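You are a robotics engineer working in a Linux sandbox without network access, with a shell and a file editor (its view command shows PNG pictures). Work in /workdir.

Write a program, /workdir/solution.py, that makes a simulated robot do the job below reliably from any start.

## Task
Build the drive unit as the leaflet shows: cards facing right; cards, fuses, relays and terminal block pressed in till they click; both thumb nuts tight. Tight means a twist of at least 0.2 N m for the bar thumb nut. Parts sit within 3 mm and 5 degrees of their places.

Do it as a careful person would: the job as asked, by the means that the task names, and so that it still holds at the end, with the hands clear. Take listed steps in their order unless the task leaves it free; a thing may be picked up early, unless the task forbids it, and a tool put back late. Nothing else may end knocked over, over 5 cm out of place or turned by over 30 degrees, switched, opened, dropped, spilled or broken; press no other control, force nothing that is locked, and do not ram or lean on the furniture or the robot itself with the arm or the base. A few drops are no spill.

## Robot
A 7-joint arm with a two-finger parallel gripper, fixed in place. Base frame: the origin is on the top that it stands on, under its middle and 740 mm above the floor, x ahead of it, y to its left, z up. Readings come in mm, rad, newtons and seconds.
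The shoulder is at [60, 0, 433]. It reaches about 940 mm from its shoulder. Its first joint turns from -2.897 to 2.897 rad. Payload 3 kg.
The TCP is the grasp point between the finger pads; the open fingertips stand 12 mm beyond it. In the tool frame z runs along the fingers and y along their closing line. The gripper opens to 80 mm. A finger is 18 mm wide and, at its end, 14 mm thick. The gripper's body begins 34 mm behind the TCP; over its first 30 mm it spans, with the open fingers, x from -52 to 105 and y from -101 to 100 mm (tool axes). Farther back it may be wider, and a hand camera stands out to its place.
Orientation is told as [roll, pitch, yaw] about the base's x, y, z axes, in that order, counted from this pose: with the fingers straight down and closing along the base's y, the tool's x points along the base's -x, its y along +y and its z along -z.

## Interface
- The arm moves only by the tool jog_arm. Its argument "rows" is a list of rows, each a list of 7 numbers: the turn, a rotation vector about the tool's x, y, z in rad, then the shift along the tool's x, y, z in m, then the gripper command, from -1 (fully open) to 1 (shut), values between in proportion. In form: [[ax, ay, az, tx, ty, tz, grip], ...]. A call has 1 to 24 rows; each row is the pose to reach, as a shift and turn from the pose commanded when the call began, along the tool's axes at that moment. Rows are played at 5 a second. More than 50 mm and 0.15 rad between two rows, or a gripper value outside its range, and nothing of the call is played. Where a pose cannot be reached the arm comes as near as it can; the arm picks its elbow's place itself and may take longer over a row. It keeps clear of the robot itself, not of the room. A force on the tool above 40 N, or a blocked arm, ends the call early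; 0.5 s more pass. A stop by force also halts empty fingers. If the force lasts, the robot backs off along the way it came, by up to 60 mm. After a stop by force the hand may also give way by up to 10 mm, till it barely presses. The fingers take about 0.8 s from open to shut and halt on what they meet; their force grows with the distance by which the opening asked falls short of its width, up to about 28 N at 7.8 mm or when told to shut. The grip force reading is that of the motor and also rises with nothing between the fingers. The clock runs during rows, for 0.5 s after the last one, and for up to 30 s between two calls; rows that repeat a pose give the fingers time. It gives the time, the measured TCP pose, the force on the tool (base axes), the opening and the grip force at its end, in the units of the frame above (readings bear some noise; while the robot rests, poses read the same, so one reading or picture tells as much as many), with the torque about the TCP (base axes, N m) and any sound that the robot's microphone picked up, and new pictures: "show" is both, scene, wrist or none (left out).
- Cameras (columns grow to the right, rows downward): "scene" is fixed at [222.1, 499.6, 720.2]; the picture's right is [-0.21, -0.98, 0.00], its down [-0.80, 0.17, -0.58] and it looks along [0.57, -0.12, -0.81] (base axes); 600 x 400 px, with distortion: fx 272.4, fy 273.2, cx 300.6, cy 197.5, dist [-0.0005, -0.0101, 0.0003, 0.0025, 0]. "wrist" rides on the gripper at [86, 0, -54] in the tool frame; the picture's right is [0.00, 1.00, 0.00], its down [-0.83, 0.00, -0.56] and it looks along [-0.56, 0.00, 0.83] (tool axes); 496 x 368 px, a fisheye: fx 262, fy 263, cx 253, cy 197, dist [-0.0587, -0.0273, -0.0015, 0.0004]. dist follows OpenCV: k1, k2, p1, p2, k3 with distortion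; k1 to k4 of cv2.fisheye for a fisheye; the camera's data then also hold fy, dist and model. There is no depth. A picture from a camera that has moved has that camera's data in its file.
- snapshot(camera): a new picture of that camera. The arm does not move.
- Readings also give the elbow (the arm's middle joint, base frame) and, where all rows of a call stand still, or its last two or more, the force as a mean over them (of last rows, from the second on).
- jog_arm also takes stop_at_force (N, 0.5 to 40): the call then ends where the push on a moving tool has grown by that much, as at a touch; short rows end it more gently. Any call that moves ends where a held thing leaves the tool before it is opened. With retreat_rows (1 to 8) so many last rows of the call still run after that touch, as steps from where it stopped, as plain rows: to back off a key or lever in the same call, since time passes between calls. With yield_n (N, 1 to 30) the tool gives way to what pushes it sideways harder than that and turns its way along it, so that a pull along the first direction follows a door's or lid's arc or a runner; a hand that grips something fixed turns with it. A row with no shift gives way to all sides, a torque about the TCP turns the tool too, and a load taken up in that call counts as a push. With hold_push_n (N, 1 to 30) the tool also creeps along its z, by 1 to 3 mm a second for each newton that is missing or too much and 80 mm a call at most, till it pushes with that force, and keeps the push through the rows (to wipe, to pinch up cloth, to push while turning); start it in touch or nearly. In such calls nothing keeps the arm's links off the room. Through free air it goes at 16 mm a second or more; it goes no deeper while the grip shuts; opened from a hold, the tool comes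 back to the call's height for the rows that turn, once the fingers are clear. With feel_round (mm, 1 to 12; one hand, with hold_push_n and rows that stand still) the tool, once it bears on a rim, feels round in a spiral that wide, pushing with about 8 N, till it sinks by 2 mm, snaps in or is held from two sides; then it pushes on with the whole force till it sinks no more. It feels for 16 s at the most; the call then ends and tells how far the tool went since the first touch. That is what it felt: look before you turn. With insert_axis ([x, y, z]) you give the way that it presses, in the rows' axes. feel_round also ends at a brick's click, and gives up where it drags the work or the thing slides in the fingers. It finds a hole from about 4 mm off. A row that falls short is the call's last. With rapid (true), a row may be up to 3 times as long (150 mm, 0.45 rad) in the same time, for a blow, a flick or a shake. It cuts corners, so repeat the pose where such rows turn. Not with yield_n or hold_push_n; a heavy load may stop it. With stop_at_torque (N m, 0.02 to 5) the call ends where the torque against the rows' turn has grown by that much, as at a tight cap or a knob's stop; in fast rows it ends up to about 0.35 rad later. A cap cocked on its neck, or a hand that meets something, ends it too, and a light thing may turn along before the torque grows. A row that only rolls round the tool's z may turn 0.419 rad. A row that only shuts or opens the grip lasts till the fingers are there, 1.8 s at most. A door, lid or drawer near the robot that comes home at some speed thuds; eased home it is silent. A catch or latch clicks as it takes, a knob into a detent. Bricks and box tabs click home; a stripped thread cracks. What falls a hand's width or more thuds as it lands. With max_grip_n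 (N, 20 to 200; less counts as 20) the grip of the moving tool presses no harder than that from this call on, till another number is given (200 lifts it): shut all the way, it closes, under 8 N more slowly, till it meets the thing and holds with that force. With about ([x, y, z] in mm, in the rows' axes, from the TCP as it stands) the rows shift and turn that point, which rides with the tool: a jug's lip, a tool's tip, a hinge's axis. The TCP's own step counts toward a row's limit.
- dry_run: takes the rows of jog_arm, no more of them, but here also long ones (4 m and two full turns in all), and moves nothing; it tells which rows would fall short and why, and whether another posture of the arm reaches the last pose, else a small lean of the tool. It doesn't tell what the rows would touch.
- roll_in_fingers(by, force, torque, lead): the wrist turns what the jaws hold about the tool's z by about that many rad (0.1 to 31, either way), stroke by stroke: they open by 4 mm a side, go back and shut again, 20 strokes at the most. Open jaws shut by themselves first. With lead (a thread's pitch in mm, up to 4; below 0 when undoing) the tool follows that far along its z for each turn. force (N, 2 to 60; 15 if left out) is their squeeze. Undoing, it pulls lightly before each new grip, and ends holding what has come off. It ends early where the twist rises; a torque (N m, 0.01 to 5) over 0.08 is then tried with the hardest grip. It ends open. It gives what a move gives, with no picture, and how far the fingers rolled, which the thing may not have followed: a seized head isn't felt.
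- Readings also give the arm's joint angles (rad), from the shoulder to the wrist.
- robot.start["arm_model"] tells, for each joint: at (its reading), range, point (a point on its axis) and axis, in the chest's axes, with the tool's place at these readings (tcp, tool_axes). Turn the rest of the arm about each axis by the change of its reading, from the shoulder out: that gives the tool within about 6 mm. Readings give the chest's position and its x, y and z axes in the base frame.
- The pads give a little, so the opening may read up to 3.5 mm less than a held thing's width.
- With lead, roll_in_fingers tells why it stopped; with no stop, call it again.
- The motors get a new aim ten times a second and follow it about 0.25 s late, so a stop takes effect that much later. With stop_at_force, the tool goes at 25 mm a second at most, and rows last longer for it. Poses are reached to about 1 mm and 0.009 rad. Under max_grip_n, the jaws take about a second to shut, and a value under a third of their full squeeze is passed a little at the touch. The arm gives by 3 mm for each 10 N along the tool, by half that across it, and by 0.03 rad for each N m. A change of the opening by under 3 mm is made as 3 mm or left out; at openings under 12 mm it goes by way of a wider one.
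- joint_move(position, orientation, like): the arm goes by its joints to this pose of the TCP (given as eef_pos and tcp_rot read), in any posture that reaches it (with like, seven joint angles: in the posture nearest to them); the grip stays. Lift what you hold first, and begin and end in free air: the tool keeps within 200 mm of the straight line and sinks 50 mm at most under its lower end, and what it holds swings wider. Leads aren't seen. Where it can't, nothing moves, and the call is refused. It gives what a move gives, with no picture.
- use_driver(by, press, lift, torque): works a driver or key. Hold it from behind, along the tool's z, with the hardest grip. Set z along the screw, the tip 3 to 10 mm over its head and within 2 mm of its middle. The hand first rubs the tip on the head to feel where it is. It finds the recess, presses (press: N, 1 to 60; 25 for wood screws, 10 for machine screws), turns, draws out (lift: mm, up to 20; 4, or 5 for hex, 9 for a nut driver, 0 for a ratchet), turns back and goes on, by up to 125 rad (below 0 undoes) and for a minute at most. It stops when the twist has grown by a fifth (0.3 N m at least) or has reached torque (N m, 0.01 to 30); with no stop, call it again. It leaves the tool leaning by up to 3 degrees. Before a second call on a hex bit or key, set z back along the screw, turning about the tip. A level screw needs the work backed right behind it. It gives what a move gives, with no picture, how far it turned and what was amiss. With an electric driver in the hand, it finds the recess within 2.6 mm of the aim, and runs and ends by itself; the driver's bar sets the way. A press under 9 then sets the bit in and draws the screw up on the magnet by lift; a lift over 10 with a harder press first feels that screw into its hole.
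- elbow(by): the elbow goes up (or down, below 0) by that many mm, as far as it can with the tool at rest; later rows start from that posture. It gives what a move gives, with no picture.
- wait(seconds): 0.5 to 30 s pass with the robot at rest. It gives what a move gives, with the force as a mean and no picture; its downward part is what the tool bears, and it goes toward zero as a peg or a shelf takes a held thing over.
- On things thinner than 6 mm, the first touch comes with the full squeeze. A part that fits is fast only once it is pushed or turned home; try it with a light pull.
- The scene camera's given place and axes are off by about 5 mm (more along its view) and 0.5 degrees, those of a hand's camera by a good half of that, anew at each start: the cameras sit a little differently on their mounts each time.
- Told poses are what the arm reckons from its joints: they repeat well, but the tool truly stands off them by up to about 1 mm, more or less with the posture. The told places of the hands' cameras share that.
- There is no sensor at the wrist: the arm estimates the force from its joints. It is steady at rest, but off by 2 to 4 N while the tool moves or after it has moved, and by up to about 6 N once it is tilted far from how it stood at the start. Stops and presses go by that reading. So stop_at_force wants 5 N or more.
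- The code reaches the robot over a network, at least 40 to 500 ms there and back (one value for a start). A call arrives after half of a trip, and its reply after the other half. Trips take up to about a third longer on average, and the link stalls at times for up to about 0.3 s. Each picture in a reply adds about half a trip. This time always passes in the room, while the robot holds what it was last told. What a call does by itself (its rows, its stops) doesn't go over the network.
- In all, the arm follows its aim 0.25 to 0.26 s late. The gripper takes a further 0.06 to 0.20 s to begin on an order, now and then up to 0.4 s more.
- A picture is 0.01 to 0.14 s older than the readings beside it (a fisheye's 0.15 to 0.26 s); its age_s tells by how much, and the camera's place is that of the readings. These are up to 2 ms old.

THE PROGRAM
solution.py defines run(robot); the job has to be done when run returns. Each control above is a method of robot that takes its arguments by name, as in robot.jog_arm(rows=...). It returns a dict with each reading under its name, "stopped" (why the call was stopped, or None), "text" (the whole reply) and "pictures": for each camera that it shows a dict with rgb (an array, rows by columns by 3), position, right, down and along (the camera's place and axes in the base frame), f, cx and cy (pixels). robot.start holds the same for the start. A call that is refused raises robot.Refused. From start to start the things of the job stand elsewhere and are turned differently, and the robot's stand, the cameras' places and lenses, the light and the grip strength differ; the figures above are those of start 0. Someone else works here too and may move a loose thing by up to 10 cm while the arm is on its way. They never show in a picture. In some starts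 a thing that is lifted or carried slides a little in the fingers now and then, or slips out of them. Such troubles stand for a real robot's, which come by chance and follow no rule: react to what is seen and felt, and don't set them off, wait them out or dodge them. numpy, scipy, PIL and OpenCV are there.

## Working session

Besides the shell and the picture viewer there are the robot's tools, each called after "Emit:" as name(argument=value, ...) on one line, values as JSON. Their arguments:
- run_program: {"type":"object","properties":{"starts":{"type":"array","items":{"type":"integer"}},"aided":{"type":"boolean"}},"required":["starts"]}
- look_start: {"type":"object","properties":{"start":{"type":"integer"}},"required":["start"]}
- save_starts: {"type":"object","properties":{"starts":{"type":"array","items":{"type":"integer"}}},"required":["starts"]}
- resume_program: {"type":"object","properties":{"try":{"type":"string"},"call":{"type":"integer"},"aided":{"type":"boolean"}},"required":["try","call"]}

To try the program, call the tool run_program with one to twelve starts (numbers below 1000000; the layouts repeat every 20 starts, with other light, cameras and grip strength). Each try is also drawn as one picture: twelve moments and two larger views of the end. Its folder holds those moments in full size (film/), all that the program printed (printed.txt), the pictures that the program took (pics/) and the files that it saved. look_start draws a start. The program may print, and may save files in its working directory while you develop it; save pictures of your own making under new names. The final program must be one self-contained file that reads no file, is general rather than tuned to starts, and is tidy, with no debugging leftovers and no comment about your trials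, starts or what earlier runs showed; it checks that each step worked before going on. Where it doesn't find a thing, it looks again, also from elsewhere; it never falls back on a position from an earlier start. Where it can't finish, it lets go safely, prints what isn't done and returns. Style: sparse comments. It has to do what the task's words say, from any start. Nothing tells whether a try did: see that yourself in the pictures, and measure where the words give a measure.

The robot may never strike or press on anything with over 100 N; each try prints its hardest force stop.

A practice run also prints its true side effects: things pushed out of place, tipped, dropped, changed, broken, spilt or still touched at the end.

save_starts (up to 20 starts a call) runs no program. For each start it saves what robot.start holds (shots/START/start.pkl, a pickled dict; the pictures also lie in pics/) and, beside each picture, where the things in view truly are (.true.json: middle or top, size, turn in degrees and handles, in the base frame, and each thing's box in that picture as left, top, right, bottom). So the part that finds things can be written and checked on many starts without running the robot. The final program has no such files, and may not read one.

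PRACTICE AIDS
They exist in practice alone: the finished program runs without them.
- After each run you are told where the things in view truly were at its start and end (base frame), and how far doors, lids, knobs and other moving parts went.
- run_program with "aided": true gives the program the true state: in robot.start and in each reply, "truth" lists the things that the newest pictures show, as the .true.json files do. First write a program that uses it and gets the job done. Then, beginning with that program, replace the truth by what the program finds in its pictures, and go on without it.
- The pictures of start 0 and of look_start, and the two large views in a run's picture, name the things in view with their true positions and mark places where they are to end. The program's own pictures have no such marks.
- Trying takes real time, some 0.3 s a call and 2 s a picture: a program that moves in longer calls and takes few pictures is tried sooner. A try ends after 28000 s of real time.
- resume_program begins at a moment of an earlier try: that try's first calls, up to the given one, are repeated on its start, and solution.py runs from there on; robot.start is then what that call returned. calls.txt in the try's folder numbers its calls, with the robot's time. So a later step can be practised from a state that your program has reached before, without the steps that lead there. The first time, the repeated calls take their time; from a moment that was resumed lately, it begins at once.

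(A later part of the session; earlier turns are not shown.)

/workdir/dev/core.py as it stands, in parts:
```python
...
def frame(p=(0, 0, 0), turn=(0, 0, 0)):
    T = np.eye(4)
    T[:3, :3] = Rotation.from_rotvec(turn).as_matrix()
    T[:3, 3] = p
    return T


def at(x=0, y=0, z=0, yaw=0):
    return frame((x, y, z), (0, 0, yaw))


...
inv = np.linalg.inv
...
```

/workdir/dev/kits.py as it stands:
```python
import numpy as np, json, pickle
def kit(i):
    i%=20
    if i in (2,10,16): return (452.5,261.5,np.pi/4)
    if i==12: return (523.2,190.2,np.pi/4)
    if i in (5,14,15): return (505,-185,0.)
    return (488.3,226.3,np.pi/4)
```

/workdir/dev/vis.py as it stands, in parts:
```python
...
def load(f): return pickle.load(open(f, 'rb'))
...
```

View /workdir/pics/a.png

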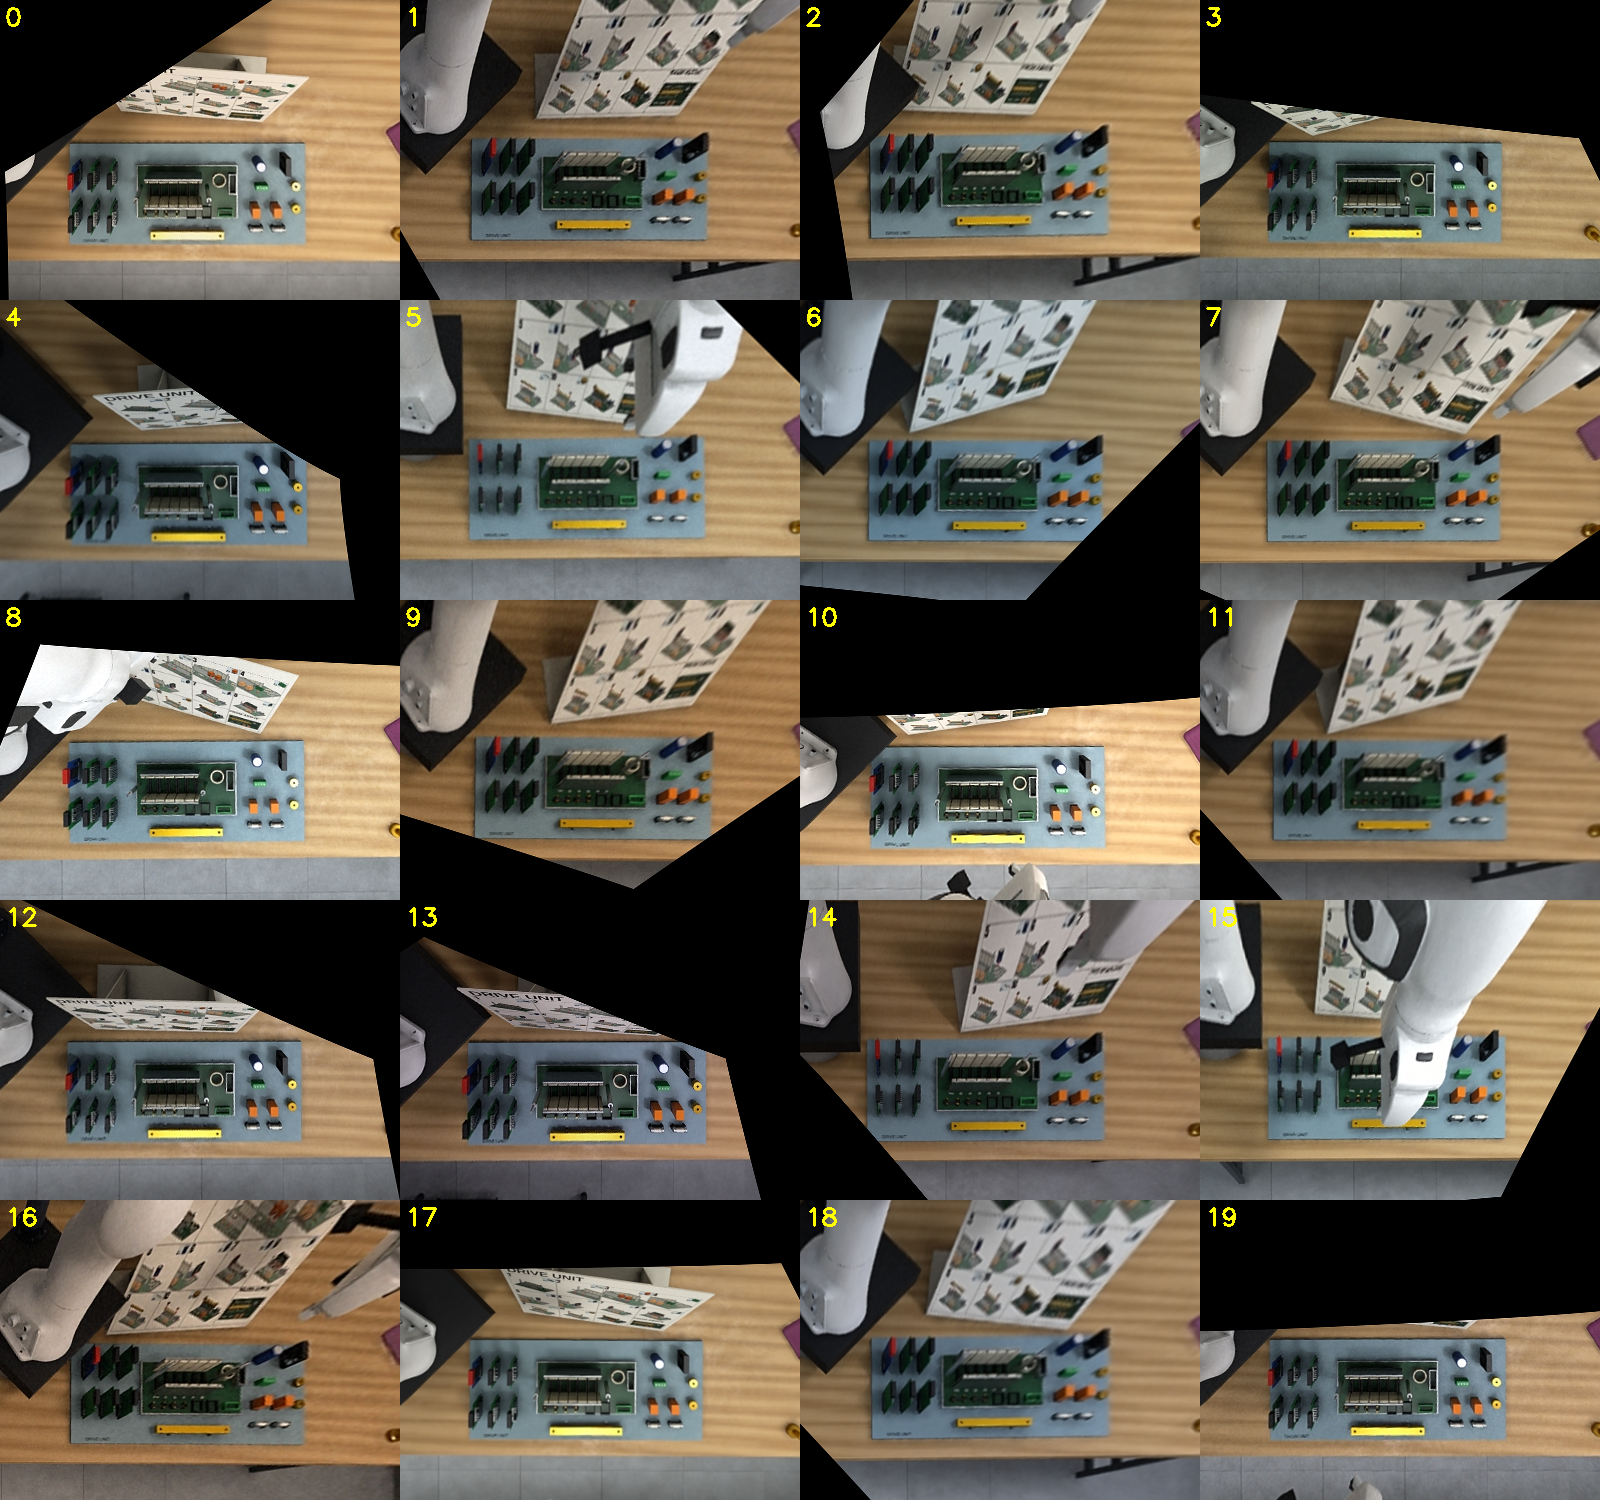

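```bash
cd /workdir/dev; cat > ik.py <<'E'
from core import *
import pickle
from kits import kit
S=pickle.load(open('../shots/5/start.pkl','rb')); M=S['arm_model']
AX=np.array(M['axis']); AX/=np.linalg.norm(AX,axis=1)[:,None]; PT=np.array(M['point'])+[0,0,433]; Q0=np.array(M['at']); LO,HI=np.array(M['range']).T
T0=frame(np.array(M['tcp'])+[0,0,433]); T0[:3,:3]=Rotation.from_matrix(np.array(M['tool_axes']).T).as_matrix()
def fk(q):
    T=np.tile(np.eye(4),(len(q),1,1)); ax=[];pt=[]
    for j in range(7):
        ax.append(T[:,:3,:3]@AX[j]); pt.append(T[:,:3,:3]@PT[j]+T[:,:3,3])
        E=np.tile(np.eye(4),(len(q),1,1)); E[:,:3,:3]=Rotation.from_rotvec(np.outer(q[:,j]-Q0[j],AX[j])).as_matrix(); E[:,:3,3]=PT[j]-E[:,:3,:3]@PT[j]; T=T@E
    return T@T0,np.stack(ax,1),np.stack(pt,1)
def ik(G,n=150,seed=0):
    r=np.random.default_rng(seed); q=LO+(HI-LO)*r.random((n,7)); q[:,1]=r.uniform(-.3,1.2,n); q[:,3]=r.uniform(1,3,n)
    for it in range(60):
        T,ax,pt=fk(q); e=np.c_[(G[:3,3]-T[:,:3,3])/300,Rotation.from_matrix(G[:3,:3]@T[:,:3,:3].transpose(0,2,1)).as_rotvec()]
        J=np.concatenate([np.cross(ax,T[:,None,:3,3]-pt)/300,ax],2).transpose(0,2,1)
        Ji=J.transpose(0,2,1)@inv(J@J.transpose(0,2,1)+1e-3*np.eye(6)); pull=(np.exp(-(q-LO)/.1)-np.exp(-(HI-q)/.1))*.3*(it<50)
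        d=(Ji@(e-(J@pull[...,None])[...,0])[...,None])[...,0]+pull; d/=np.maximum(1,abs(d).max(1,keepdims=True)/.4); q=np.clip(q+d,LO,HI)
    ok=np.linalg.norm(e,axis=1)<.003
    return q[ok],np.minimum(q-LO,HI-q).min(1)[ok],pt[ok]
DOWN=frame(turn=(0,np.pi,0))
if __name__=='__main__':
    np.set_printoptions(suppress=True,precision=2,linewidth=200)
    for s in (2,0,5,12):
        x,y,a=kit(s); K=at(x,y,0,a)
        for c in ((-315,58),(-263,58),(-315,-57)):
          for yaw in (0,180):
            for tilt in (0,10,20,30):
                G=K@frame((*c,74),(0,np.radians(tilt),0))@at(yaw=np.radians(yaw))@DOWN
                q,m,pt=ik(G,60)
                std=(abs(q[:,2])<1.2)&(q[:,1]>0)&(abs(q[:,4])<1.6)
                f=lambda k: (m[k].max().round(2),q[k][m[k].argmax()]) if k.any() else None
                print(s,c,yaw,tilt,f(std),f(~std&(q[:,1]>0)))
E
export OMP_NUM_THREADS=1; time python ik.py | sed 's/np.float64//g;s/array//g'
```

```text
2 (-315, 58) 0 0 None ((0.16), ([ 1.23,  0.51, -0.27,  2.88,  2.62,  0.27, -2.43]))
2 (-315, 58) 0 10 None ((0.27), ([ 0.85,  0.55,  0.02,  2.77,  2.51,  0.  , -2.43]))
2 (-315, 58) 0 20 ((0.1), ([ 1.77,  0.61, -0.56,  2.94,  1.55,  0.46, -1.17])) ((0.32), ([ 0.55,  0.67,  0.26,  2.64,  2.47, -0.26, -2.46]))
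2 (-315, 58) 0 30 ((0.17), ([-1.07,  1.11,  0.97,  2.87, -1.58,  1.3 ,  0.81])) ((0.17), ([ 2.47,  1.27, -0.95,  2.87,  1.6 ,  1.35, -1.04]))
2 (-315, 58) 180 0 None ((0.16), ([-0.08,  0.51,  0.26,  2.88, -2.63,  0.26, -1.14]))
2 (-315, 58) 180 10 None ((0.28), ([ 0.5 ,  0.54, -0.13,  2.76, -2.54, -0.  , -1.01]))
2 (-315, 58) 180 20 ((0.1), ([-0.39,  0.54,  0.49,  2.94, -1.55,  0.47, -2.23])) ((0.32), ([ 0.87,  0.68, -0.38,  2.63, -2.52, -0.26, -0.88]))
2 (-315, 58) 180 30 ((0.17), ([-1.06,  1.1 ,  0.96,  2.87, -1.58,  1.28, -2.33])) ((0.17), ([-1.16,  1.23,  0.98,  2.87, -1.64,  1.43, -2.33]))
2 (-263, 58) 0 0 None ((0.29), ([ 1.05,  0.5 , -0.15,  2.75,  2.54,  0.13, -2.41]))
2 (-263, 58) 0 10 ((0.17), ([ 0.21,  0.63,  0.64,  2.87,  1.39, -0.37, -1.34])) ((0.39), ([ 0.65,  0.58,  0.18,  2.62,  2.47, -0.15, -2.44]))
2 (-263, 58) 0 20 ((0.2), ([ 2.24,  0.98, -0.94,  2.83,  1.57,  0.95, -1.08])) ((0.2), ([-0.98,  1.03,  0.98,  2.83, -1.63,  1.09,  0.85]))
2 (-263, 58) 0 30 ((0.3), ([-1.05,  1.34,  1.05,  2.74, -1.55,  1.5 ,  0.82])) ((0.24), ([-1.13,  1.49,  1.06,  2.74, -1.62,  1.66,  0.82]))
2 (-263, 58) 180 0 None ((0.29), ([ 1.02,  0.5 , -0.14,  2.74,  2.56,  0.12,  0.7 ]))
2 (-263, 58) 180 10 ((0.17), ([ 0.22,  0.63,  0.63,  2.87,  1.38, -0.36,  1.81])) ((0.38), ([ 0.73,  0.58, -0.26,  2.62, -2.48, -0.15, -0.95]))
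2 (-263, 58) 180 20 ((0.2), ([-0.9 ,  0.94,  0.95,  2.83, -1.58,  0.99, -2.28])) ((0.2), ([-0.95,  1.  ,  0.97,  2.83, -1.61,  1.05, -2.28]))
2 (-263, 58) 180 30 ((0.3), ([-1.07,  1.38,  1.06,  2.74, -1.57,  1.54, -2.32])) None
2 (-315, -57) 0 0 None ((0.31), ([ 0.4 ,  0.5 , -0.13,  2.73,  2.51,  0.11, -3.02]))
2 (-315, -57) 0 10 ((0.14), ([-0.21,  0.61,  0.53,  2.9 ,  1.23, -0.41, -1.69])) ((0.39), ([ 0.36,  0.58, -0.  ,  2.64,  2.41, -0.11, -2.84]))
2 (-315, -57) 0 20 ((0.2), ([-1.12,  0.67,  0.81,  2.84, -1.6 ,  0.79,  0.49])) ((0.21), ([ 0.17,  0.68,  0.21,  2.55,  2.28, -0.37, -2.69]))
2 (-315, -57) 0 30 ((0.27), ([-1.33,  1.05,  1.02,  2.77, -1.58,  1.34,  0.48])) ((0.27), ([-1.44,  1.21,  1.06,  2.77, -1.66,  1.52,  0.47]))
2 (-315, -57) 180 0 None ((0.31), ([-0.39,  0.5 ,  0.12,  2.72, -2.55,  0.1 , -1.66]))
2 (-315, -57) 180 10 ((0.13), ([-0.18,  0.6 ,  0.5 ,  2.91,  1.2 , -0.39,  1.48])) ((0.4), ([ 0.3 ,  0.57, -0.37,  2.64, -2.45, -0.11, -1.5 ]))
2 (-315, -57) 180 20 ((0.2), ([-0.99,  0.6 ,  0.72,  2.84, -1.56,  0.69, -2.65])) ((0.24), ([ 0.69,  0.76, -0.59,  2.51, -2.5 , -0.33, -1.25]))
2 (-315, -57) 180 30 ((0.27), ([ 2.02,  1.4 , -0.96,  2.77,  1.54,  1.24,  1.76])) ((0.27), ([-1.37,  1.11,  1.04,  2.77, -1.61,  1.41, -2.66]))
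0 (-315, 58) 0 0 None ((0.2), ([ 0.85,  0.5 , -0.24,  2.83,  2.58,  0.21, -2.74]))
0 (-315, 58) 0 10 ((0.01), ([-0.06,  0.65,  0.59,  3.02,  1.  , -0.48, -1.24])) ((0.31), ([ 0.64,  0.56, -0.02,  2.73,  2.49, -0.03, -2.65]))
0 (-315, 58) 0 20 ((0.13), ([-0.71,  0.56,  0.61,  2.91, -1.57,  0.59,  0.72])) ((0.29), ([ 0.42,  0.67,  0.18,  2.61,  2.45, -0.29, -2.64]))
0 (-315, 58) 0 30 ((0.2), ([-1.21,  1.08,  0.99,  2.84, -1.59,  1.32,  0.66])) ((0.2), ([ 2.34,  1.41, -0.94,  2.84,  1.62,  1.4 , -1.2 ]))
0 (-315, 58) 180 0 None ((0.21), ([ 0.76,  0.5 , -0.19,  2.82,  2.65,  0.19,  0.29]))
0 (-315, 58) 180 10 ((0.02), ([-0.1 ,  0.68,  0.62,  3.01,  1.04, -0.51,  1.85])) ((0.31), ([ 0.39,  0.55, -0.23,  2.72, -2.51, -0.03, -1.24]))
0 (-315, 58) 180 20 ((0.13), ([-0.76,  0.58,  0.65,  2.91, -1.58,  0.62, -2.42])) ((0.29), ([ 0.44,  0.67,  0.15,  2.6 ,  2.51, -0.28,  0.44]))
0 (-315, 58) 180 30 ((0.2), ([-1.18,  1.05,  0.99,  2.84, -1.57,  1.29, -2.48])) ((0.2), ([-1.25,  1.14,  1.01,  2.84, -1.61,  1.39, -2.48]))
0 (-263, 58) 0 0 None ((0.33), ([ 0.75,  0.51, -0.1 ,  2.71,  2.52,  0.09, -2.65]))
0 (-263, 58) 0 10 ((0.23), ([ 0.23,  0.58,  0.47,  2.81,  1.52, -0.27, -1.62])) ((0.4), ([ 0.48,  0.59,  0.15,  2.59,  2.46, -0.18, -2.63]))
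0 (-263, 58) 0 20 ((0.23), ([ 1.99,  0.96, -0.91,  2.81,  1.51,  0.85, -1.23])) ((0.23), ([-1.12,  1.02,  1.  ,  2.8 , -1.62,  1.12,  0.7 ]))
0 (-263, 58) 0 30 ((0.32), ([-1.18,  1.33,  1.08,  2.71, -1.57,  1.55,  0.69])) ((0.27), ([-1.25,  1.46,  1.09,  2.71, -1.63,  1.68,  0.68]))
0 (-263, 58) 180 0 None ((0.33), ([ 0.03,  0.51,  0.1 ,  2.7 , -2.53,  0.08, -1.28]))
0 (-263, 58) 180 10 ((0.23), ([ 0.2 ,  0.59,  0.49,  2.81,  1.52, -0.29,  1.51])) ((0.38), ([ 0.62,  0.6 , -0.34,  2.58, -2.48, -0.18, -1.12]))
0 (-263, 58) 180 20 ((0.23), ([-1.06,  0.94,  0.98,  2.8 , -1.59,  1.03, -2.44])) ((0.23), ([-1.13,  1.02,  1.01,  2.8 , -1.63,  1.12, -2.44]))
0 (-263, 58) 180 30 ((0.32), ([-1.18,  1.33,  1.08,  2.71, -1.57,  1.55, -2.46])) None
0 (-315, -57) 0 0 ((0.09), ([-0.6 ,  0.62,  0.58,  2.94,  0.79, -0.46, -1.64])) ((0.41), ([ 0.11,  0.52, -0.02,  2.63,  2.42,  0.01, -3.11]))
0 (-315, -57) 0 10 ((0.29), ([-0.12,  0.58,  0.34,  2.73,  1.59, -0.28, -2.17])) ((0.38), ([ 0.1 ,  0.59,  0.11,  2.59,  2.18, -0.19, -2.77]))
0 (-315, -57) 0 20 ((0.28), ([-1.18,  0.67,  0.81,  2.76, -1.55,  0.8 ,  0.34])) ((0.27), ([-1.44,  0.89,  0.98,  2.76, -1.66,  1.06,  0.33]))
0 (-315, -57) 0 30 ((0.34), ([-1.38,  1.03,  1.04,  2.69, -1.57,  1.34,  0.35])) ((0.34), ([-1.5 ,  1.22,  1.09,  2.7 , -1.66,  1.54,  0.35]))
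0 (-315, -57) 180 0 ((0.1), ([ 0.33,  0.63, -0.6 ,  2.94, -0.82, -0.47, -3.34])) ((0.37), ([ 0.07,  0.53,  0.  ,  2.62,  2.49, -0.  , -0.07]))
0 (-315, -57) 180 10 ((0.3), ([-0.1 ,  0.58,  0.33,  2.73,  1.6 , -0.27,  0.97])) ((0.38), ([ 0.31,  0.62, -0.53,  2.58, -2.21, -0.19, -1.87]))
0 (-315, -57) 180 20 ((0.27), ([-1.31,  0.76,  0.9 ,  2.76, -1.6 ,  0.91, -2.8 ])) ((0.27), ([-1.38,  0.83,  0.95,  2.76, -1.63,  0.99, -2.8 ]))
0 (-315, -57) 180 30 ((0.34), ([-1.32,  0.94,  1.  ,  2.69, -1.53,  1.25, -2.79])) ((0.34), ([-1.45,  1.13,  1.07,  2.69, -1.62,  1.45, -2.79]))
5 (-315, 58) 0 0 None ((0.23), ([-0.23,  0.5 , -0.21,  2.8 ,  2.56,  0.18, -2.99]))
5 (-315, 58) 0 10 ((0.04), ([-1.04,  0.65,  0.57,  3.  ,  1.03, -0.5 , -1.49])) ((0.27), ([-0.16,  0.56, -0.12,  2.77,  2.25,  0.02, -2.52]))
5 (-315, 58) 0 20 ((0.14), ([-1.54,  0.5 ,  0.52,  2.89, -1.59,  0.54,  0.58])) ((0.25), ([-0.59,  0.66,  0.28,  2.68,  2.07, -0.32, -2.38]))
5 (-315, 58) 0 30 ((0.2), ([ 1.33,  1.35, -0.92,  2.83,  1.59,  1.24, -1.35])) ((0.2), ([-2.24,  1.19,  1.03,  2.84, -1.69,  1.5 ,  0.51]))
5 (-315, 58) 180 0 None ((0.24), ([-1.28,  0.5 ,  0.19,  2.8 , -2.58,  0.18, -1.66]))
5 (-315, 58) 180 10 ((0.03), ([ 0.04,  0.73, -0.79,  3.01, -0.99, -0.47, -2.88])) ((0.33), ([-0.55,  0.55, -0.28,  2.7 , -2.51, -0.04, -1.43]))
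5 (-315, 58) 180 20 ((0.14), ([-1.39,  0.47,  0.39,  2.89, -1.56,  0.47, -2.56])) ((0.31), ([-0.11,  0.72, -0.55,  2.59, -2.5 , -0.26, -1.24]))
5 (-315, 58) 180 30 ((0.2), ([ 1.3 ,  1.32, -0.92,  2.83,  1.57,  1.2 ,  1.79])) ((0.2), ([ 1.46,  1.52, -0.92,  2.84,  1.67,  1.44,  1.8 ]))
5 (-263, 58) 0 0 ((0.02), ([-1.07,  0.64,  0.55,  3.02,  0.65, -0.54, -1.19])) ((0.34), ([-0.27,  0.51, -0.09,  2.69,  2.52,  0.07, -2.86]))
5 (-263, 58) 0 10 ((0.23), ([-0.79,  0.6 ,  0.51,  2.81,  1.47, -0.34, -1.77])) ((0.36), ([-0.42,  0.57,  0.18,  2.68,  2.04, -0.16, -2.3 ]))
5 (-263, 58) 0 20 ((0.23), ([ 1.11,  1.05, -0.93,  2.8 ,  1.55,  0.88, -1.39])) ((0.23), ([ 1.23,  1.2 , -0.97,  2.8 ,  1.62,  1.05, -1.38]))
5 (-263, 58) 0 30 ((0.32), ([-2.05,  1.21,  1.07,  2.72, -1.57,  1.47,  0.56])) ((0.32), ([-2.11,  1.33,  1.09,  2.72, -1.63,  1.59,  0.56]))
5 (-263, 58) 180 0 ((0.02), ([-1.12,  0.66,  0.59,  3.01,  0.71, -0.56,  1.89])) ((0.34), ([-0.27,  0.51, -0.09,  2.69,  2.51,  0.07,  0.28]))
5 (-263, 58) 180 10 ((0.21), ([-0.04,  0.62, -0.7 ,  2.83, -1.43, -0.28, -2.4 ])) ((0.39), ([-0.42,  0.59,  0.09,  2.58,  2.47, -0.17,  0.34]))
5 (-263, 58) 180 20 ((0.23), ([ 1.12,  1.06, -0.93,  2.8 ,  1.56,  0.9 ,  1.76])) ((0.23), ([-1.99,  0.91,  0.97,  2.8 , -1.62,  1.04, -2.57]))
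5 (-263, 58) 180 30 ((0.32), ([-2.06,  1.23,  1.07,  2.72, -1.58,  1.5 , -2.58])) ((0.32), ([-2.09,  1.29,  1.08,  2.72, -1.61,  1.55, -2.58]))
5 (-315, -57) 0 0 ((0.18), ([-1.5 ,  0.6 ,  0.58,  2.85,  0.96, -0.39, -1.93])) ((0.47), ([-0.92,  0.54,  0.07,  2.57,  2.32, -0.05, -3.18]))
5 (-315, -57) 0 10 ((0.21), ([-0.64,  0.51, -0.51,  2.83, -0.98, -0.11, -0.13])) ((0.3), ([-1.78,  0.51,  0.45,  2.73, -1.63,  0.39,  0.27]))
5 (-315, -57) 0 20 ((0.32), ([-2.01,  0.64,  0.77,  2.71, -1.53,  0.77,  0.22])) ((0.32), ([-2.25,  0.82,  0.94,  2.71, -1.63,  0.98,  0.21]))
5 (-315, -57) 0 30 ((0.39), ([-2.25,  1.02,  1.04,  2.65, -1.59,  1.35,  0.24])) ((0.38), ([-2.32,  1.13,  1.08,  2.65, -1.65,  1.46,  0.23]))
5 (-315, -57) 180 0 ((0.18), ([-1.51,  0.61,  0.59,  2.85,  0.97, -0.4 ,  1.2 ])) ((0.44), ([-1.2 ,  0.55, -0.08,  2.55, -2.42, -0.07, -1.99]))
5 (-315, -57) 180 10 ((0.29), ([-0.84,  0.49, -0.38,  2.75, -1.38, -0.01, -2.95])) ((0.34), ([-0.61,  0.66, -0.48,  2.45, -2.5 , -0.23, -1.65]))
5 (-315, -57) 180 20 ((0.32), ([ 0.66,  1.15, -0.94,  2.71,  1.55,  0.82,  1.37])) ((0.32), ([ 0.76,  1.29, -0.98,  2.71,  1.62,  0.97,  1.37]))
5 (-315, -57) 180 30 ((0.38), ([ 0.78,  1.33, -0.97,  2.66,  1.41,  0.98,  1.54])) ((0.38), ([-2.4 ,  1.26,  1.11,  2.66, -1.71,  1.6 , -2.92]))
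12 (-315, 58) 0 0 None ((0.28), ([ 0.5 ,  0.5 , -0.16,  2.76,  2.53,  0.14, -2.97]))
12 (-315, 58) 0 10 ((0.1), ([-0.21,  0.63,  0.56,  2.93,  1.17, -0.44, -1.6 ])) ((0.38), ([ 0.42,  0.57, -0.02,  2.66,  2.46, -0.09, -2.84]))
12 (-315, 58) 0 20 ((0.18), ([ 1.73,  0.92, -0.83,  2.86,  1.58,  0.71, -1.5 ])) ((0.23), ([ 0.78,  0.76, -0.66,  2.57, -2.32, -0.34,  1.73]))
12 (-315, 58) 0 30 ((0.25), ([-1.31,  1.05,  1.02,  2.79, -1.59,  1.34,  0.52])) ((0.25), ([-1.41,  1.21,  1.05,  2.79, -1.66,  1.51,  0.51]))
12 (-315, 58) 180 0 None ((0.29), ([-0.39,  0.5 ,  0.15,  2.75, -2.56,  0.13, -1.62]))
12 (-315, 58) 180 10 ((0.09), ([-0.17,  0.61,  0.53,  2.94,  1.14, -0.42,  1.58])) ((0.38), ([ 0.41,  0.58, -0.02,  2.66,  2.49, -0.09,  0.27]))
12 (-315, 58) 180 20 ((0.18), ([-1.  ,  0.61,  0.74,  2.86, -1.58,  0.71, -2.6 ])) ((0.26), ([ 0.71,  0.74, -0.57,  2.53, -2.5 , -0.32, -1.21]))
12 (-315, 58) 180 30 ((0.25), ([ 2.05,  1.33, -0.95,  2.79,  1.53,  1.2 ,  1.8 ])) ((0.25), ([-1.34,  1.1 ,  1.03,  2.79, -1.6 ,  1.39, -2.63]))
12 (-263, 58) 0 0 ((0.07), ([-0.26,  0.62,  0.56,  2.97,  0.73, -0.48, -1.24])) ((0.39), ([-0.09,  0.52,  0.04,  2.65, -2.46,  0.03,  1.62]))
12 (-263, 58) 0 10 ((0.24), ([-0.21,  0.46,  0.12,  2.79, -1.55,  0.19,  0.68])) ((0.35), ([ 0.3 ,  0.61,  0.15,  2.53,  2.44, -0.23, -2.79]))
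12 (-263, 58) 0 20 ((0.27), ([-0.89,  0.67,  0.8 ,  2.76, -1.43,  0.76,  0.53])) ((0.28), ([-1.24,  1.01,  1.02,  2.76, -1.62,  1.14,  0.55]))
12 (-263, 58) 0 30 ((0.37), ([-1.27,  1.32,  1.1 ,  2.67, -1.59,  1.57,  0.55])) ((0.27), ([-1.34,  1.46,  1.12,  2.67, -1.65,  1.71,  0.55]))
12 (-263, 58) 180 0 ((0.07), ([-0.31,  0.64,  0.61,  2.96,  0.8 , -0.5 ,  1.82])) ((0.37), ([-0.07,  0.52,  0.03,  2.64, -2.49,  0.02, -1.48]))
12 (-263, 58) 180 10 ((0.24), ([ 1.15,  0.58, -0.46,  2.79,  1.57,  0.24,  1.49])) ((0.35), ([ 0.54,  0.63, -0.41,  2.52, -2.48, -0.22, -1.26]))
12 (-263, 58) 180 20 ((0.28), ([-1.14,  0.9 ,  0.97,  2.76, -1.56,  1.01, -2.59])) ((0.28), ([ 2.01,  1.26, -1.  ,  2.76,  1.6 ,  1.11,  1.77]))
12 (-263, 58) 180 30 ((0.37), ([-1.26,  1.29,  1.09,  2.67, -1.57,  1.54, -2.59])) None
12 (-315, -57) 0 0 ((0.24), ([-0.62,  0.59,  0.55,  2.8 ,  1.05, -0.34, -1.96])) ((0.49), ([-0.15,  0.55,  0.13,  2.55,  2.21, -0.08, -3.04]))
12 (-315, -57) 0 10 ((0.33), ([ 1.01,  0.76, -0.73,  2.7 ,  1.56,  0.41, -1.99])) ((0.33), ([-1.16,  0.59,  0.64,  2.7 , -1.61,  0.51,  0.23]))
12 (-315, -57) 0 20 ((0.37), ([ 1.56,  1.33, -1.  ,  2.67,  1.6 ,  1.02, -1.74])) ((0.36), ([-1.52,  0.97,  1.02,  2.67, -1.65,  1.14,  0.21]))
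12 (-315, -57) 0 30 ((0.43), ([-1.4 ,  1.01,  1.03,  2.6 , -1.55,  1.33,  0.24])) ((0.43), ([-1.53,  1.23,  1.11,  2.61, -1.66,  1.55,  0.23]))
12 (-315, -57) 180 0 ((0.24), ([ 0.11,  0.59, -0.55,  2.8 , -1.05, -0.34, -3.26])) ((0.49), ([-0.34,  0.55, -0.13,  2.54, -2.24, -0.09, -2.14]))
12 (-315, -57) 180 10 ((0.32), ([-0.47,  0.46,  0.03,  2.71, -1.42,  0.18, -2.95])) ((0.33), ([ 1.18,  0.88, -0.85,  2.7 ,  1.63,  0.57,  1.15]))
12 (-315, -57) 180 20 ((0.37), ([-1.32,  0.75,  0.88,  2.67, -1.54,  0.9 , -2.93])) ((0.37), ([ 1.56,  1.34, -1.01,  2.67,  1.6 ,  1.03,  1.4 ]))
12 (-315, -57) 180 30 ((0.43), ([-1.38,  0.98,  1.02,  2.61, -1.53,  1.3 , -2.91])) ((0.43), ([-1.51,  1.19,  1.1 ,  2.61, -1.64,  1.51, -2.91]))
real	0m2.915s
user	0m2.819s
sys	0m0.044s
```

```bash
cd /workdir/dev; cat > t0.py <<'E'
import numpy as np, pickle
from scipy.spatial.transform import Rotation
np.set_printoptions(suppress=True,precision=2,linewidth=200)
def frame(p=(0,0,0),turn=(0,0,0)):
    T=np.eye(4); T[:3,:3]=Rotation.from_rotvec(turn).as_matrix(); T[:3,3]=p; return T
def at(x=0,y=0,z=0,yaw=0): return frame((x,y,z),(0,0,yaw))
inv=np.linalg.inv
DOWN=frame(turn=(0,np.pi,0)); rad=np.radians
def grasp(yaw=0,pitch=0,roll=0): return at(yaw=rad(yaw))@frame(turn=(rad(roll),0,0))@frame(turn=(0,rad(pitch),0))@DOWN
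class A:
    def __init__(s,robot,K): s.robot=robot; s.r=robot.start; s.g=-1.; s.K=K; s.n=0
    @property
    def T(s):
        T=frame(s.r['eef_pos']); T[:3,:3]=Rotation.from_euler('xyz',s.r['tcp_rot']).as_matrix()@DOWN[:3,:3]; return T
    def log(s,tag):
        r=s.r; T=inv(s.K)@s.T
        extra=[l for l in r['text'].split('\n') if l.split(':')[0] not in ('time','eef_pos','tcp_rot','ft_force','ft_torque','grip_width','finger_force','joint angles','elbow','chest position','chest axes',"joints allow a turn about the tool's z of")]
        print(f"{r['time']:.0f}",tag,T[:3,3],'F',s.K[:3,:3].T@r['ft_force'],'w',r['grip_width'],r['finger_force'],'|'.join(extra)[:330],flush=True)
    def go(s,G,step=45.,tag=None,**kw):
        while True:
            D=inv(s.T)@G; d=D[:3,3]; w=Rotation.from_matrix(D[:3,:3]).as_rotvec()
            n=max(1,int(np.ceil(max(np.linalg.norm(d)/step,np.linalg.norm(w)/.14))))
            s.r=s.robot.jog_arm(rows=[[*map(float,w*k/n),*map(float,d*k/n/1000),s.g] for k in range(1,min(n,24)+1)],**kw)
            if n<=24 or s.r['stopped']: break
        if tag or s.r['stopped'] or 'reach' in s.r['text']: s.log(tag)
    def exact(s,G,tag=None):
        s.go(G); s.go(G,tag=tag)
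    def grip(s,w,tag=None,**kw):
        s.g=1-w/40; s.r=s.robot.jog_arm(rows=[[0,0,0,0,0,0,s.g]]*2,**kw)
        if tag: s.log(tag)
    def by(s,v,**kw): s.go(frame(s.K[:3,:3]@np.array(v,float))@s.T,**kw)
    def snap(s,name):
        s.robot.wait(seconds=.5); r=s.robot.snapshot(camera='wrist')
        pickle.dump(dict(pic=r['pictures']['wrist'],r={k:v for k,v in s.r.items() if k!='pictures'}),open(f'{name}.pkl','wb'))
E
cat > t1.py <<'E'
def run(robot):
    K=at(505,-185,0,0); a=A(robot,K)
    jobs=[('fuse0',(200,-107,21),(-105,-56.1,27),grasp(0,5,8),7,10,8),('fuse1',(265,-107,21),(-45,-56.1,27),grasp(0,0,8),7,10,8),
      ('relay0',(195,-47,44),(11.9,-56.1,54.3),grasp(90),0,22,12),('relay1',(255,-47,44),(55.9,-56.1,54.3),grasp(90),0,22,12),
      ('term',(215,18,32),(110,-56.1,42.3),grasp(0),0,14,14),('cap',(205,88,56),(92.1,40,66.3),grasp(0,4),-4,30,19),('fan',(280,88,58),(130,30,68.3),grasp(0,8),-4,50,21)]
    for name,p,d,G,back,w,hov in jobs:
        G=G@at(z=-back)
        a.g=1-(w+14)/40
        a.go(K@at(p[0],p[1],140)@G); a.exact(K@at(p[0],p[1],p[2]+25)@G); a.snap(name+'_a'); a.go(K@at(*p)@G,step=10,stop_at_force=10); a.go(K@at(*p)@G,tag=name+' at')
        a.grip(0,'shut'); a.by((0,0,30),step=10); a.by((0,0,90),tag='lifted')
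        a.go(K@at(d[0],d[1],140)@G); a.go(K@at(d[0],d[1],d[2]+hov+10)@G); a.exact(K@at(d[0],d[1],d[2]+hov+3)@G,'hover'); a.snap(name+'_b')
        a.go(K@at(d[0],d[1],d[2]-3)@G,step=2,stop_at_force=6,tag='touch')
        for k in range(8):
            a.by((0,0,-1.5),tag='  press')
            if a.r['stopped'] or a.r['ft_force'][2]>32: break
        a.by((0,0,a.r['ft_force'][2]*.3),tag='ease')
        a.snap(name+'_c')
        a.grip(w+5,'open'); a.by((0,0,25),step=10); a.snap(name+'_d'); a.by((0,0,75))
E
cat t0.py t1.py > ../solution.py
```

```text
(no output)
```

Emit:
run_program(starts=[5], aided=true)

```text
start 5: the program ran to its end; ended at 257 s after 231 calls; force stops 0; side effects: none; picture: runs/008_start5/film.png
truly, at the start (base frame, mm): smoothing capacitor middle [710.0, -97.0, 32.0], turned 0.0 degrees; cooling fan middle [785.0, -97.0, 33.0], turned 0.0 degrees; card clamp bar middle [505.0, -309.0, 20.0], turned 0.0 degrees; cartridge fuse middle [705.0, -292.0, 21.0], turned 0.0 degrees; cartridge fuse middle [770.0, -292.0, 21.0], turned 0.0 degrees; brake relay middle [700.0, -232.0, 26.0], turned 0.0 degrees; brake relay middle [760.0, -232.0, 26.0], turned 0.0 degrees; terminal block middle [720.0, -167.0, 20.0], turned 0.0 degrees; processor card middle [191.0, -127.0, 44.0], turned 0.0 degrees; axis driver card middle [246.0, -127.0, 44.0], turned 0.0 degrees; axis driver card middle [298.0, -127.0, 44.0], turned 0.0 degrees; axis driver card middle [194.0, -242.0, 44.0], turned 0.0 degrees; axis driver card middle [246.0, -242.0, 44.0], turned 0.0 degrees; axis driver card middle [298.0, -242.0, 44.0], turned 0.0 degrees; bar thumb nut middle [820.0, -232.0, 16.0], turned 0.0 degrees; bar thumb nut middle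 [820.0, -167.0, 16.0], turned 0.0 degrees
truly, at the end (base frame, mm): smoothing capacitor middle [597.0, -145.0, 43.0], turned 0.0 degrees; cooling fan middle [635.0, -155.0, 44.0], turned 0.0 degrees; card clamp bar middle [505.0, -309.0, 20.0], turned 0.0 degrees; cartridge fuse middle [401.0, -241.0, 29.0], turned 0.0 degrees; cartridge fuse middle [460.0, -241.0, 29.0], turned 0.0 degrees; brake relay middle [517.0, -241.0, 37.0], turned 0.0 degrees; brake relay middle [561.0, -241.0, 37.0], turned 0.0 degrees; terminal block middle [615.0, -241.0, 31.0], turned 0.0 degrees; processor card middle [191.0, -127.0, 44.0], turned 0.0 degrees; axis driver card middle [246.0, -127.0, 44.0], turned 0.0 degrees; axis driver card middle [298.0, -127.0, 44.0], turned 0.0 degrees; axis driver card middle [194.0, -242.0, 44.0], turned 0.0 degrees; axis driver card middle [246.0, -242.0, 44.0], turned 0.0 degrees; axis driver card middle [298.0, -242.0, 44.0], turned 0.0 degrees; bar thumb nut middle [820.0, -232.0, 16.0], turned 0.0 degrees; bar thumb nut middle [820.0, -167.0, 16.0], turned 0.0 degrees
 43.4] F [-6.7  3.8 23.5] w 13.0 39.9 
178   press [110.5 -56.2  43.4] F [-8.7  5.  28.1] w 13.0 39.9 
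178 ease [110.5 -56.1  43.4] F [-0.1  0.6  8.7] w 13.0 40.0 
182 open [110.5 -56.1  43.3] F [ 2.8 -0.2  1.7] w 19.1 0.0 mean force: [2.96, -0.18, 1.62]
193 cap at [204.6  87.3  51.8] F [-0.7  1.4 -0.1] w 43.9 0.1 
195 shut [204.7  87.2  52. ] F [-0.9  1.1 -0.1] w 29.0 40.0 mean force: [-0.77, 1.25, 0.04]
197 lifted [204.5  86.9 171.2] F [ 1.4 -0.5 -0.7] w 29.0 39.9 
202 hover [92.4 40.3 85. ] F [1.6 0.  0.3] w 29.0 39.8 
207 touch [92.2 39.9 62.8] F [1.1 1.1 1. ] w 29.0 39.5 stopped in row 13: the force on the tool changed by as much as was asked; the commanded pose now lies on the row's line, as far along as the tool got
208   press [91.9 40.4 62.8] F [ 1.4 -0.1  2.8] w 29.0 39.6 
208   press [92.  40.4 62.7] F [-0.9  0.9  8.3] w 29.0 40.6 
209   press [92.1 40.3 62.7] F [-0.8  2.5 10.3] w 29.0 40.5 
210   press [92.5 40.1 62.7] F [-2.7  2.5 15.2] w 29.0 40.0 
211   press [92.6 40.1 62.7] F [-2.   1.7 16.9] w 29.0 39.7 
212   press [92.9 39.9 62.8] F [-3.9  2.4 22.2] w 29.0 40.1 
213   press [93.  39.8 62.8] F [-5.6  2.6 24.4] w 29.0 40.2 
214   press [93.4 39.9 62. ] F [-6.2  3.3 27. ] w 29.0 39.8 
215 ease [92.6 40.1 62. ] F [1.7 1.1 5.7] w 29.0 40.0 
218 open [92.4 40.3 62. ] F [ 1.7  1.  -0.7] w 34.9 0.0 mean force: [1.9, 1.21, -0.52]
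230 fan at [279.2  88.   54.3] F [0.4 1.2 0.7] w 63.9 0.1 
232 shut [279.2  88.   54.1] F [0.4 1.3 0.6] w 49.1 40.0 mean force: [0.33, 1.25, 0.66]
234 lifted [278.9  88.1 174.6] F [ 1.5 -0.4  0.8] w 49.1 39.8 
238 hover [129.1  29.9  88.2] F [ 0.6 -1.2  0.3] w 49.1 39.8 
242 touch [129.7  29.8  79.3] F [0.  1.5 1.2] w 49.1 39.1 stopped in row 7: the force on the tool changed by as much as was asked; the commanded pose now lies on the row's line, as far along as the tool got
243   press [129.5  29.7  78.2] F [-0.2  1.8  0.6] w 49.1 40.1 
244   press [129.6  29.8  76.6] F [-0.1  1.5  1. ] w 49.1 39.7 
245   press [129.8  29.9  74.9] F [-0.6  0.8  1.7] w 49.1 39.4 
246   press [129.5  30.   73.6] F [0.1 0.  1.6] w 49.1 39.9 
246   press [129.7  29.9  72.3] F [-0.6 -0.1  2.4] w 49.1 40.0 
247   press [129.5  29.8  70.3] F [0.6 0.9 1.1] w 49.1 40.0 
248   press [129.6  29.9  68.8] F [ 0.5 -0.9  1.8] w 49.1 39.4 
249   press [129.6  29.8  67.7] F [ 1.2 -1.3  1.8] w 49.1 39.6 
250 ease [129.7  29.8  67.8] F [ 1.1 -1.5  1.9] w 49.1 39.6 
253 open [129.6  29.8  67.7] F [ 1.2 -1.5  2.2] w 55.3 0.0 mean force: [1.11, -1.34, 1.98]
```

```bash
cd /workdir; sed 's/mean force.*//; s/the force on the tool changed.*got/TOUCH/' runs/008_start5/printed.txt | head -78 | cut -c1-170
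```

```text
10 fuse0 at [ 200.5 -108.5   28.4] F [ 1.6 -0.9  0.7] w 24.3 0.1 
11 shut [ 200.4 -108.5   28.1] F [ 1.7 -1.2  1. ] w 8.8 39.5 
14 lifted [ 200.5 -107.4  147.8] F [-1.9 -0.3  0.3] w 8.8 40.3 
19 hover [-105.   -56.9   44.6] F [-0.1  1.9  1.5] w 8.8 40.1 
23 touch [-104.   -56.9   38.3] F [ 0.6 -0.7  1.6] w 8.8 40.2 stopped in row 6: TOUCH
24   press [-104.   -56.9   38.3] F [-0.6  0.1  5.6] w 8.8 40.4 
25   press [-104.   -56.9   38.3] F [-1.6  0.8  8.5] w 8.8 40.1 
26   press [-103.9  -56.9   37. ] F [-2.4  2.6 10.5] w 8.8 40.3 
26   press [-103.9  -57.    36.5] F [-1.5  1.5 12. ] w 8.8 40.1 
27   press [-103.9  -57.    36.5] F [-2.6  2.2 16.5] w 8.8 40.1 
28   press [-103.9  -57.    36.5] F [-4.   3.2 21.9] w 8.8 40.0 
29   press [-103.9  -57.    36.4] F [-5.2  4.2 25.2] w 8.8 39.9 heard: snap
30   press [-103.9  -57.1   36.4] F [-6.   4.7 28.2] w 8.8 40.5 
31 ease [-103.9  -57.    36.5] F [ 0.6 -0.9  3.7] w 8.8 39.8 
34 open [-104.4  -56.2   35.4] F [-0.3  1.1  1.5] w 14.8 0.0 
47 fuse1 at [ 265.2 -108.    28. ] F [ 0.1 -0.9  2.2] w 23.8 0.1 
48 shut [ 265.1 -108.6   28. ] F [-0.2 -2.9  2.5] w 8.8 39.8 
51 lifted [ 265.9 -107.7  148.6] F [-0.1 -1.2  1.3] w 8.8 40.0 
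57 hover [-45.2 -57.6  44.6] F [ 1.4  0.  -0.1] w 8.8 39.9 
60 touch [-44.8 -56.9  40.1] F [0.6 2.2 3.6] w 8.8 40.6 stopped in row 4: TOUCH
60   press [-45.  -56.9  39.7] F [1.1 2.5 4.2] w 8.8 40.0 
61   press [-45.1 -56.8  39. ] F [0.7 2.8 6.6] w 8.8 39.7 
62   press [-44.8 -56.8  38.2] F [-0.6  2.4  9.6] w 8.8 40.3 
63   press [-44.7 -56.9  37.1] F [0.2 4.5 9.7] w 8.8 40.3 
64   press [-44.6 -56.9  35.8] F [0.5 4.5 9.8] w 8.8 40.0 heard: snap
65   press [-44.6 -56.9  35.7] F [-0.5  5.4 12.9] w 8.8 40.1 
66   press [-44.6 -56.9  35.7] F [-2.   6.5 18.2] w 8.8 40.5 
67   press [-44.6 -57.   35.6] F [-1.8  6.8 20.3] w 8.8 40.3 
68 ease [-44.6 -57.   35.7] F [0.6 4.4 7.8] w 8.8 40.2 
72 open [-44.6 -56.9  35.7] F [1.1 0.7 2. ] w 14.8 0.0 
85 relay0 at [194.2 -47.2  43.8] F [ 0.1 -0.6  1.6] w 35.8 0.1 
86 shut [194.2 -47.1  43.9] F [ 0.1 -0.6  1.8] w 21.2 39.9 
89 lifted [193.9 -47.8 163.8] F [ 0.2 -0.6  0.6] w 21.2 39.8 
94 hover [ 12.4 -56.1  70.1] F [0.9 0.4 0. ] w 21.1 40.0 
97 touch [ 11.8 -55.7  66.6] F [-0.7 -0.8 -0.7] w 21.1 40.0 stopped in row 4: TOUCH
98   press [ 11.8 -55.7  66.1] F [-0.3 -0.4  1.1] w 21.1 39.7 
99   press [ 12.  -55.8  65. ] F [-0.1 -0.6  3.2] w 21.1 40.1 
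100   press [ 12.  -55.8  64.6] F [-0.6 -0.1  5.7] w 21.1 39.4 
101   press [ 11.9 -55.6  63.8] F [-1.8  0.8  8.6] w 21.1 40.0 
102   press [ 11.9 -55.7  63.4] F [-2.3  0.8  9.3] w 21.1 39.8 
102   press [ 12.  -55.9  62.5] F [-3.3  1.8 12.9] w 21.1 39.7 
103   press [ 12.  -55.9  62. ] F [-4.1  1.8 14.7] w 21.1 40.6 
104   press [ 11.9 -56.1  59. ] F [-2.6  2.2 11.4] w 21.1 39.9 heard: snap
105 ease [ 11.9 -56.1  59. ] F [-0.2  0.6  4.9] w 21.1 40.2 
108 open [ 12.1 -55.9  57.8] F [0.2 0.6 0.8] w 27.0 0.1 
120 relay1 at [255.1 -46.8  43.9] F [-0.1  1.1  1. ] w 36.0 0.2 
122 shut [254.7 -46.7  43.7] F [-0.7  0.5  1.2] w 21.2 40.0 
124 lifted [254.8 -46.2 163.9] F [-0.9 -1.4  0. ] w 21.2 39.8 
129 hover [ 55.7 -55.9  69.5] F [ 0.2 -1.8 -0.4] w 21.2 39.7 
133 touch [ 56.1 -55.6  61. ] F [-0.4  0.8  0.1] w 21.2 40.3 stopped in row 7: TOUCH
134   press [ 56.2 -55.6  60.7] F [-1.6  1.4  3.5] w 21.2 40.0 
135   press [ 56.1 -55.7  60.3] F [-2.   1.6  5.6] w 21.2 40.3 
136   press [ 56.1 -55.7  59.9] F [-2.8  1.5  8.3] w 21.2 40.6 
136   press [ 56.1 -55.9  58.9] F [-3.2  2.6  9.3] w 21.2 40.2 
137   press [ 56.2 -55.9  58.5] F [-4.7  3.3 11.3] w 21.2 40.2 
138   press [ 56.3 -55.8  55.6] F [-3.1  1.9  9.6] w 21.2 40.3 heard: snap
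139   press [ 56.1 -55.9  54.8] F [-3.   1.7 10.4] w 21.2 39.8 
140   press [ 56.1 -55.9  54.8] F [-4.3  2.7 14.6] w 21.2 39.9 
141 ease [ 56.1 -55.9  54.8] F [-0.7  0.7  5.1] w 21.2 40.1 
144 open [ 56.  -55.8  54.7] F [ 0.5  0.1 -0.4] w 27.2 0.1 
158 term at [215.   17.8  32.3] F [ 0.8 -1.7 -0.3] w 27.2 0.1 
159 shut [215.   17.8  32.1] F [ 0.5 -1.6 -0.1] w 13.0 40.2 
162 lifted [214.8  18.3 151.8] F [ 0.3  0.2 -1.5] w 13.0 40.1 
166 hover [109.5 -55.5  59.3] F [ 0.6 -0.7  0.5] w 13.0 40.4 
170 touch [110.7 -55.7  44.5] F [ 1.9 -0.5  1.4] w 13.0 39.6 stopped in row 11: TOUCH
171   press [110.9 -55.8  44.4] F [ 1.7 -0.2  3.4] w 13.0 39.6 
172   press [110.9 -55.8  44.4] F [-0.9  0.8  8.2] w 13.0 39.4 
173   press [110.9 -55.9  44.3] F [-2.3  1.5 10.9] w 13.0 39.8 
174   press [111.  -56.   44.2] F [-4.1  2.4 15.4] w 13.0 39.7 
175   press [110.9 -56.   44.2] F [-2.9  1.2 16.8] w 13.0 39.8 
176   press [110.4 -56.1  43.4] F [-4.9  2.4 20.9] w 13.0 40.5 heard: snap
176   press [110.4 -56.1  43.4] F [-6.7  3.8 23.5] w 13.0 39.9 
178   press [110.5 -56.2  43.4] F [-8.7  5.  28.1] w 13.0 39.9 
178 ease [110.5 -56.1  43.4] F [-0.1  0.6  8.7] w 13.0 40.0 
182 open [110.5 -56.1  43.3] F [ 2.8 -0.2  1.7] w 19.1 0.0 
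193 cap at [204.6  87.3  51.8] F [-0.7  1.4 -0.1] w 43.9 0.1 
195 shut [204.7  87.2  52. ] F [-0.9  1.1 -0.1] w 29.0 40.0 
197 lifted [204.5  86.9 171.2] F [ 1.4 -0.5 -0.7] w 29.0 39.9 
```

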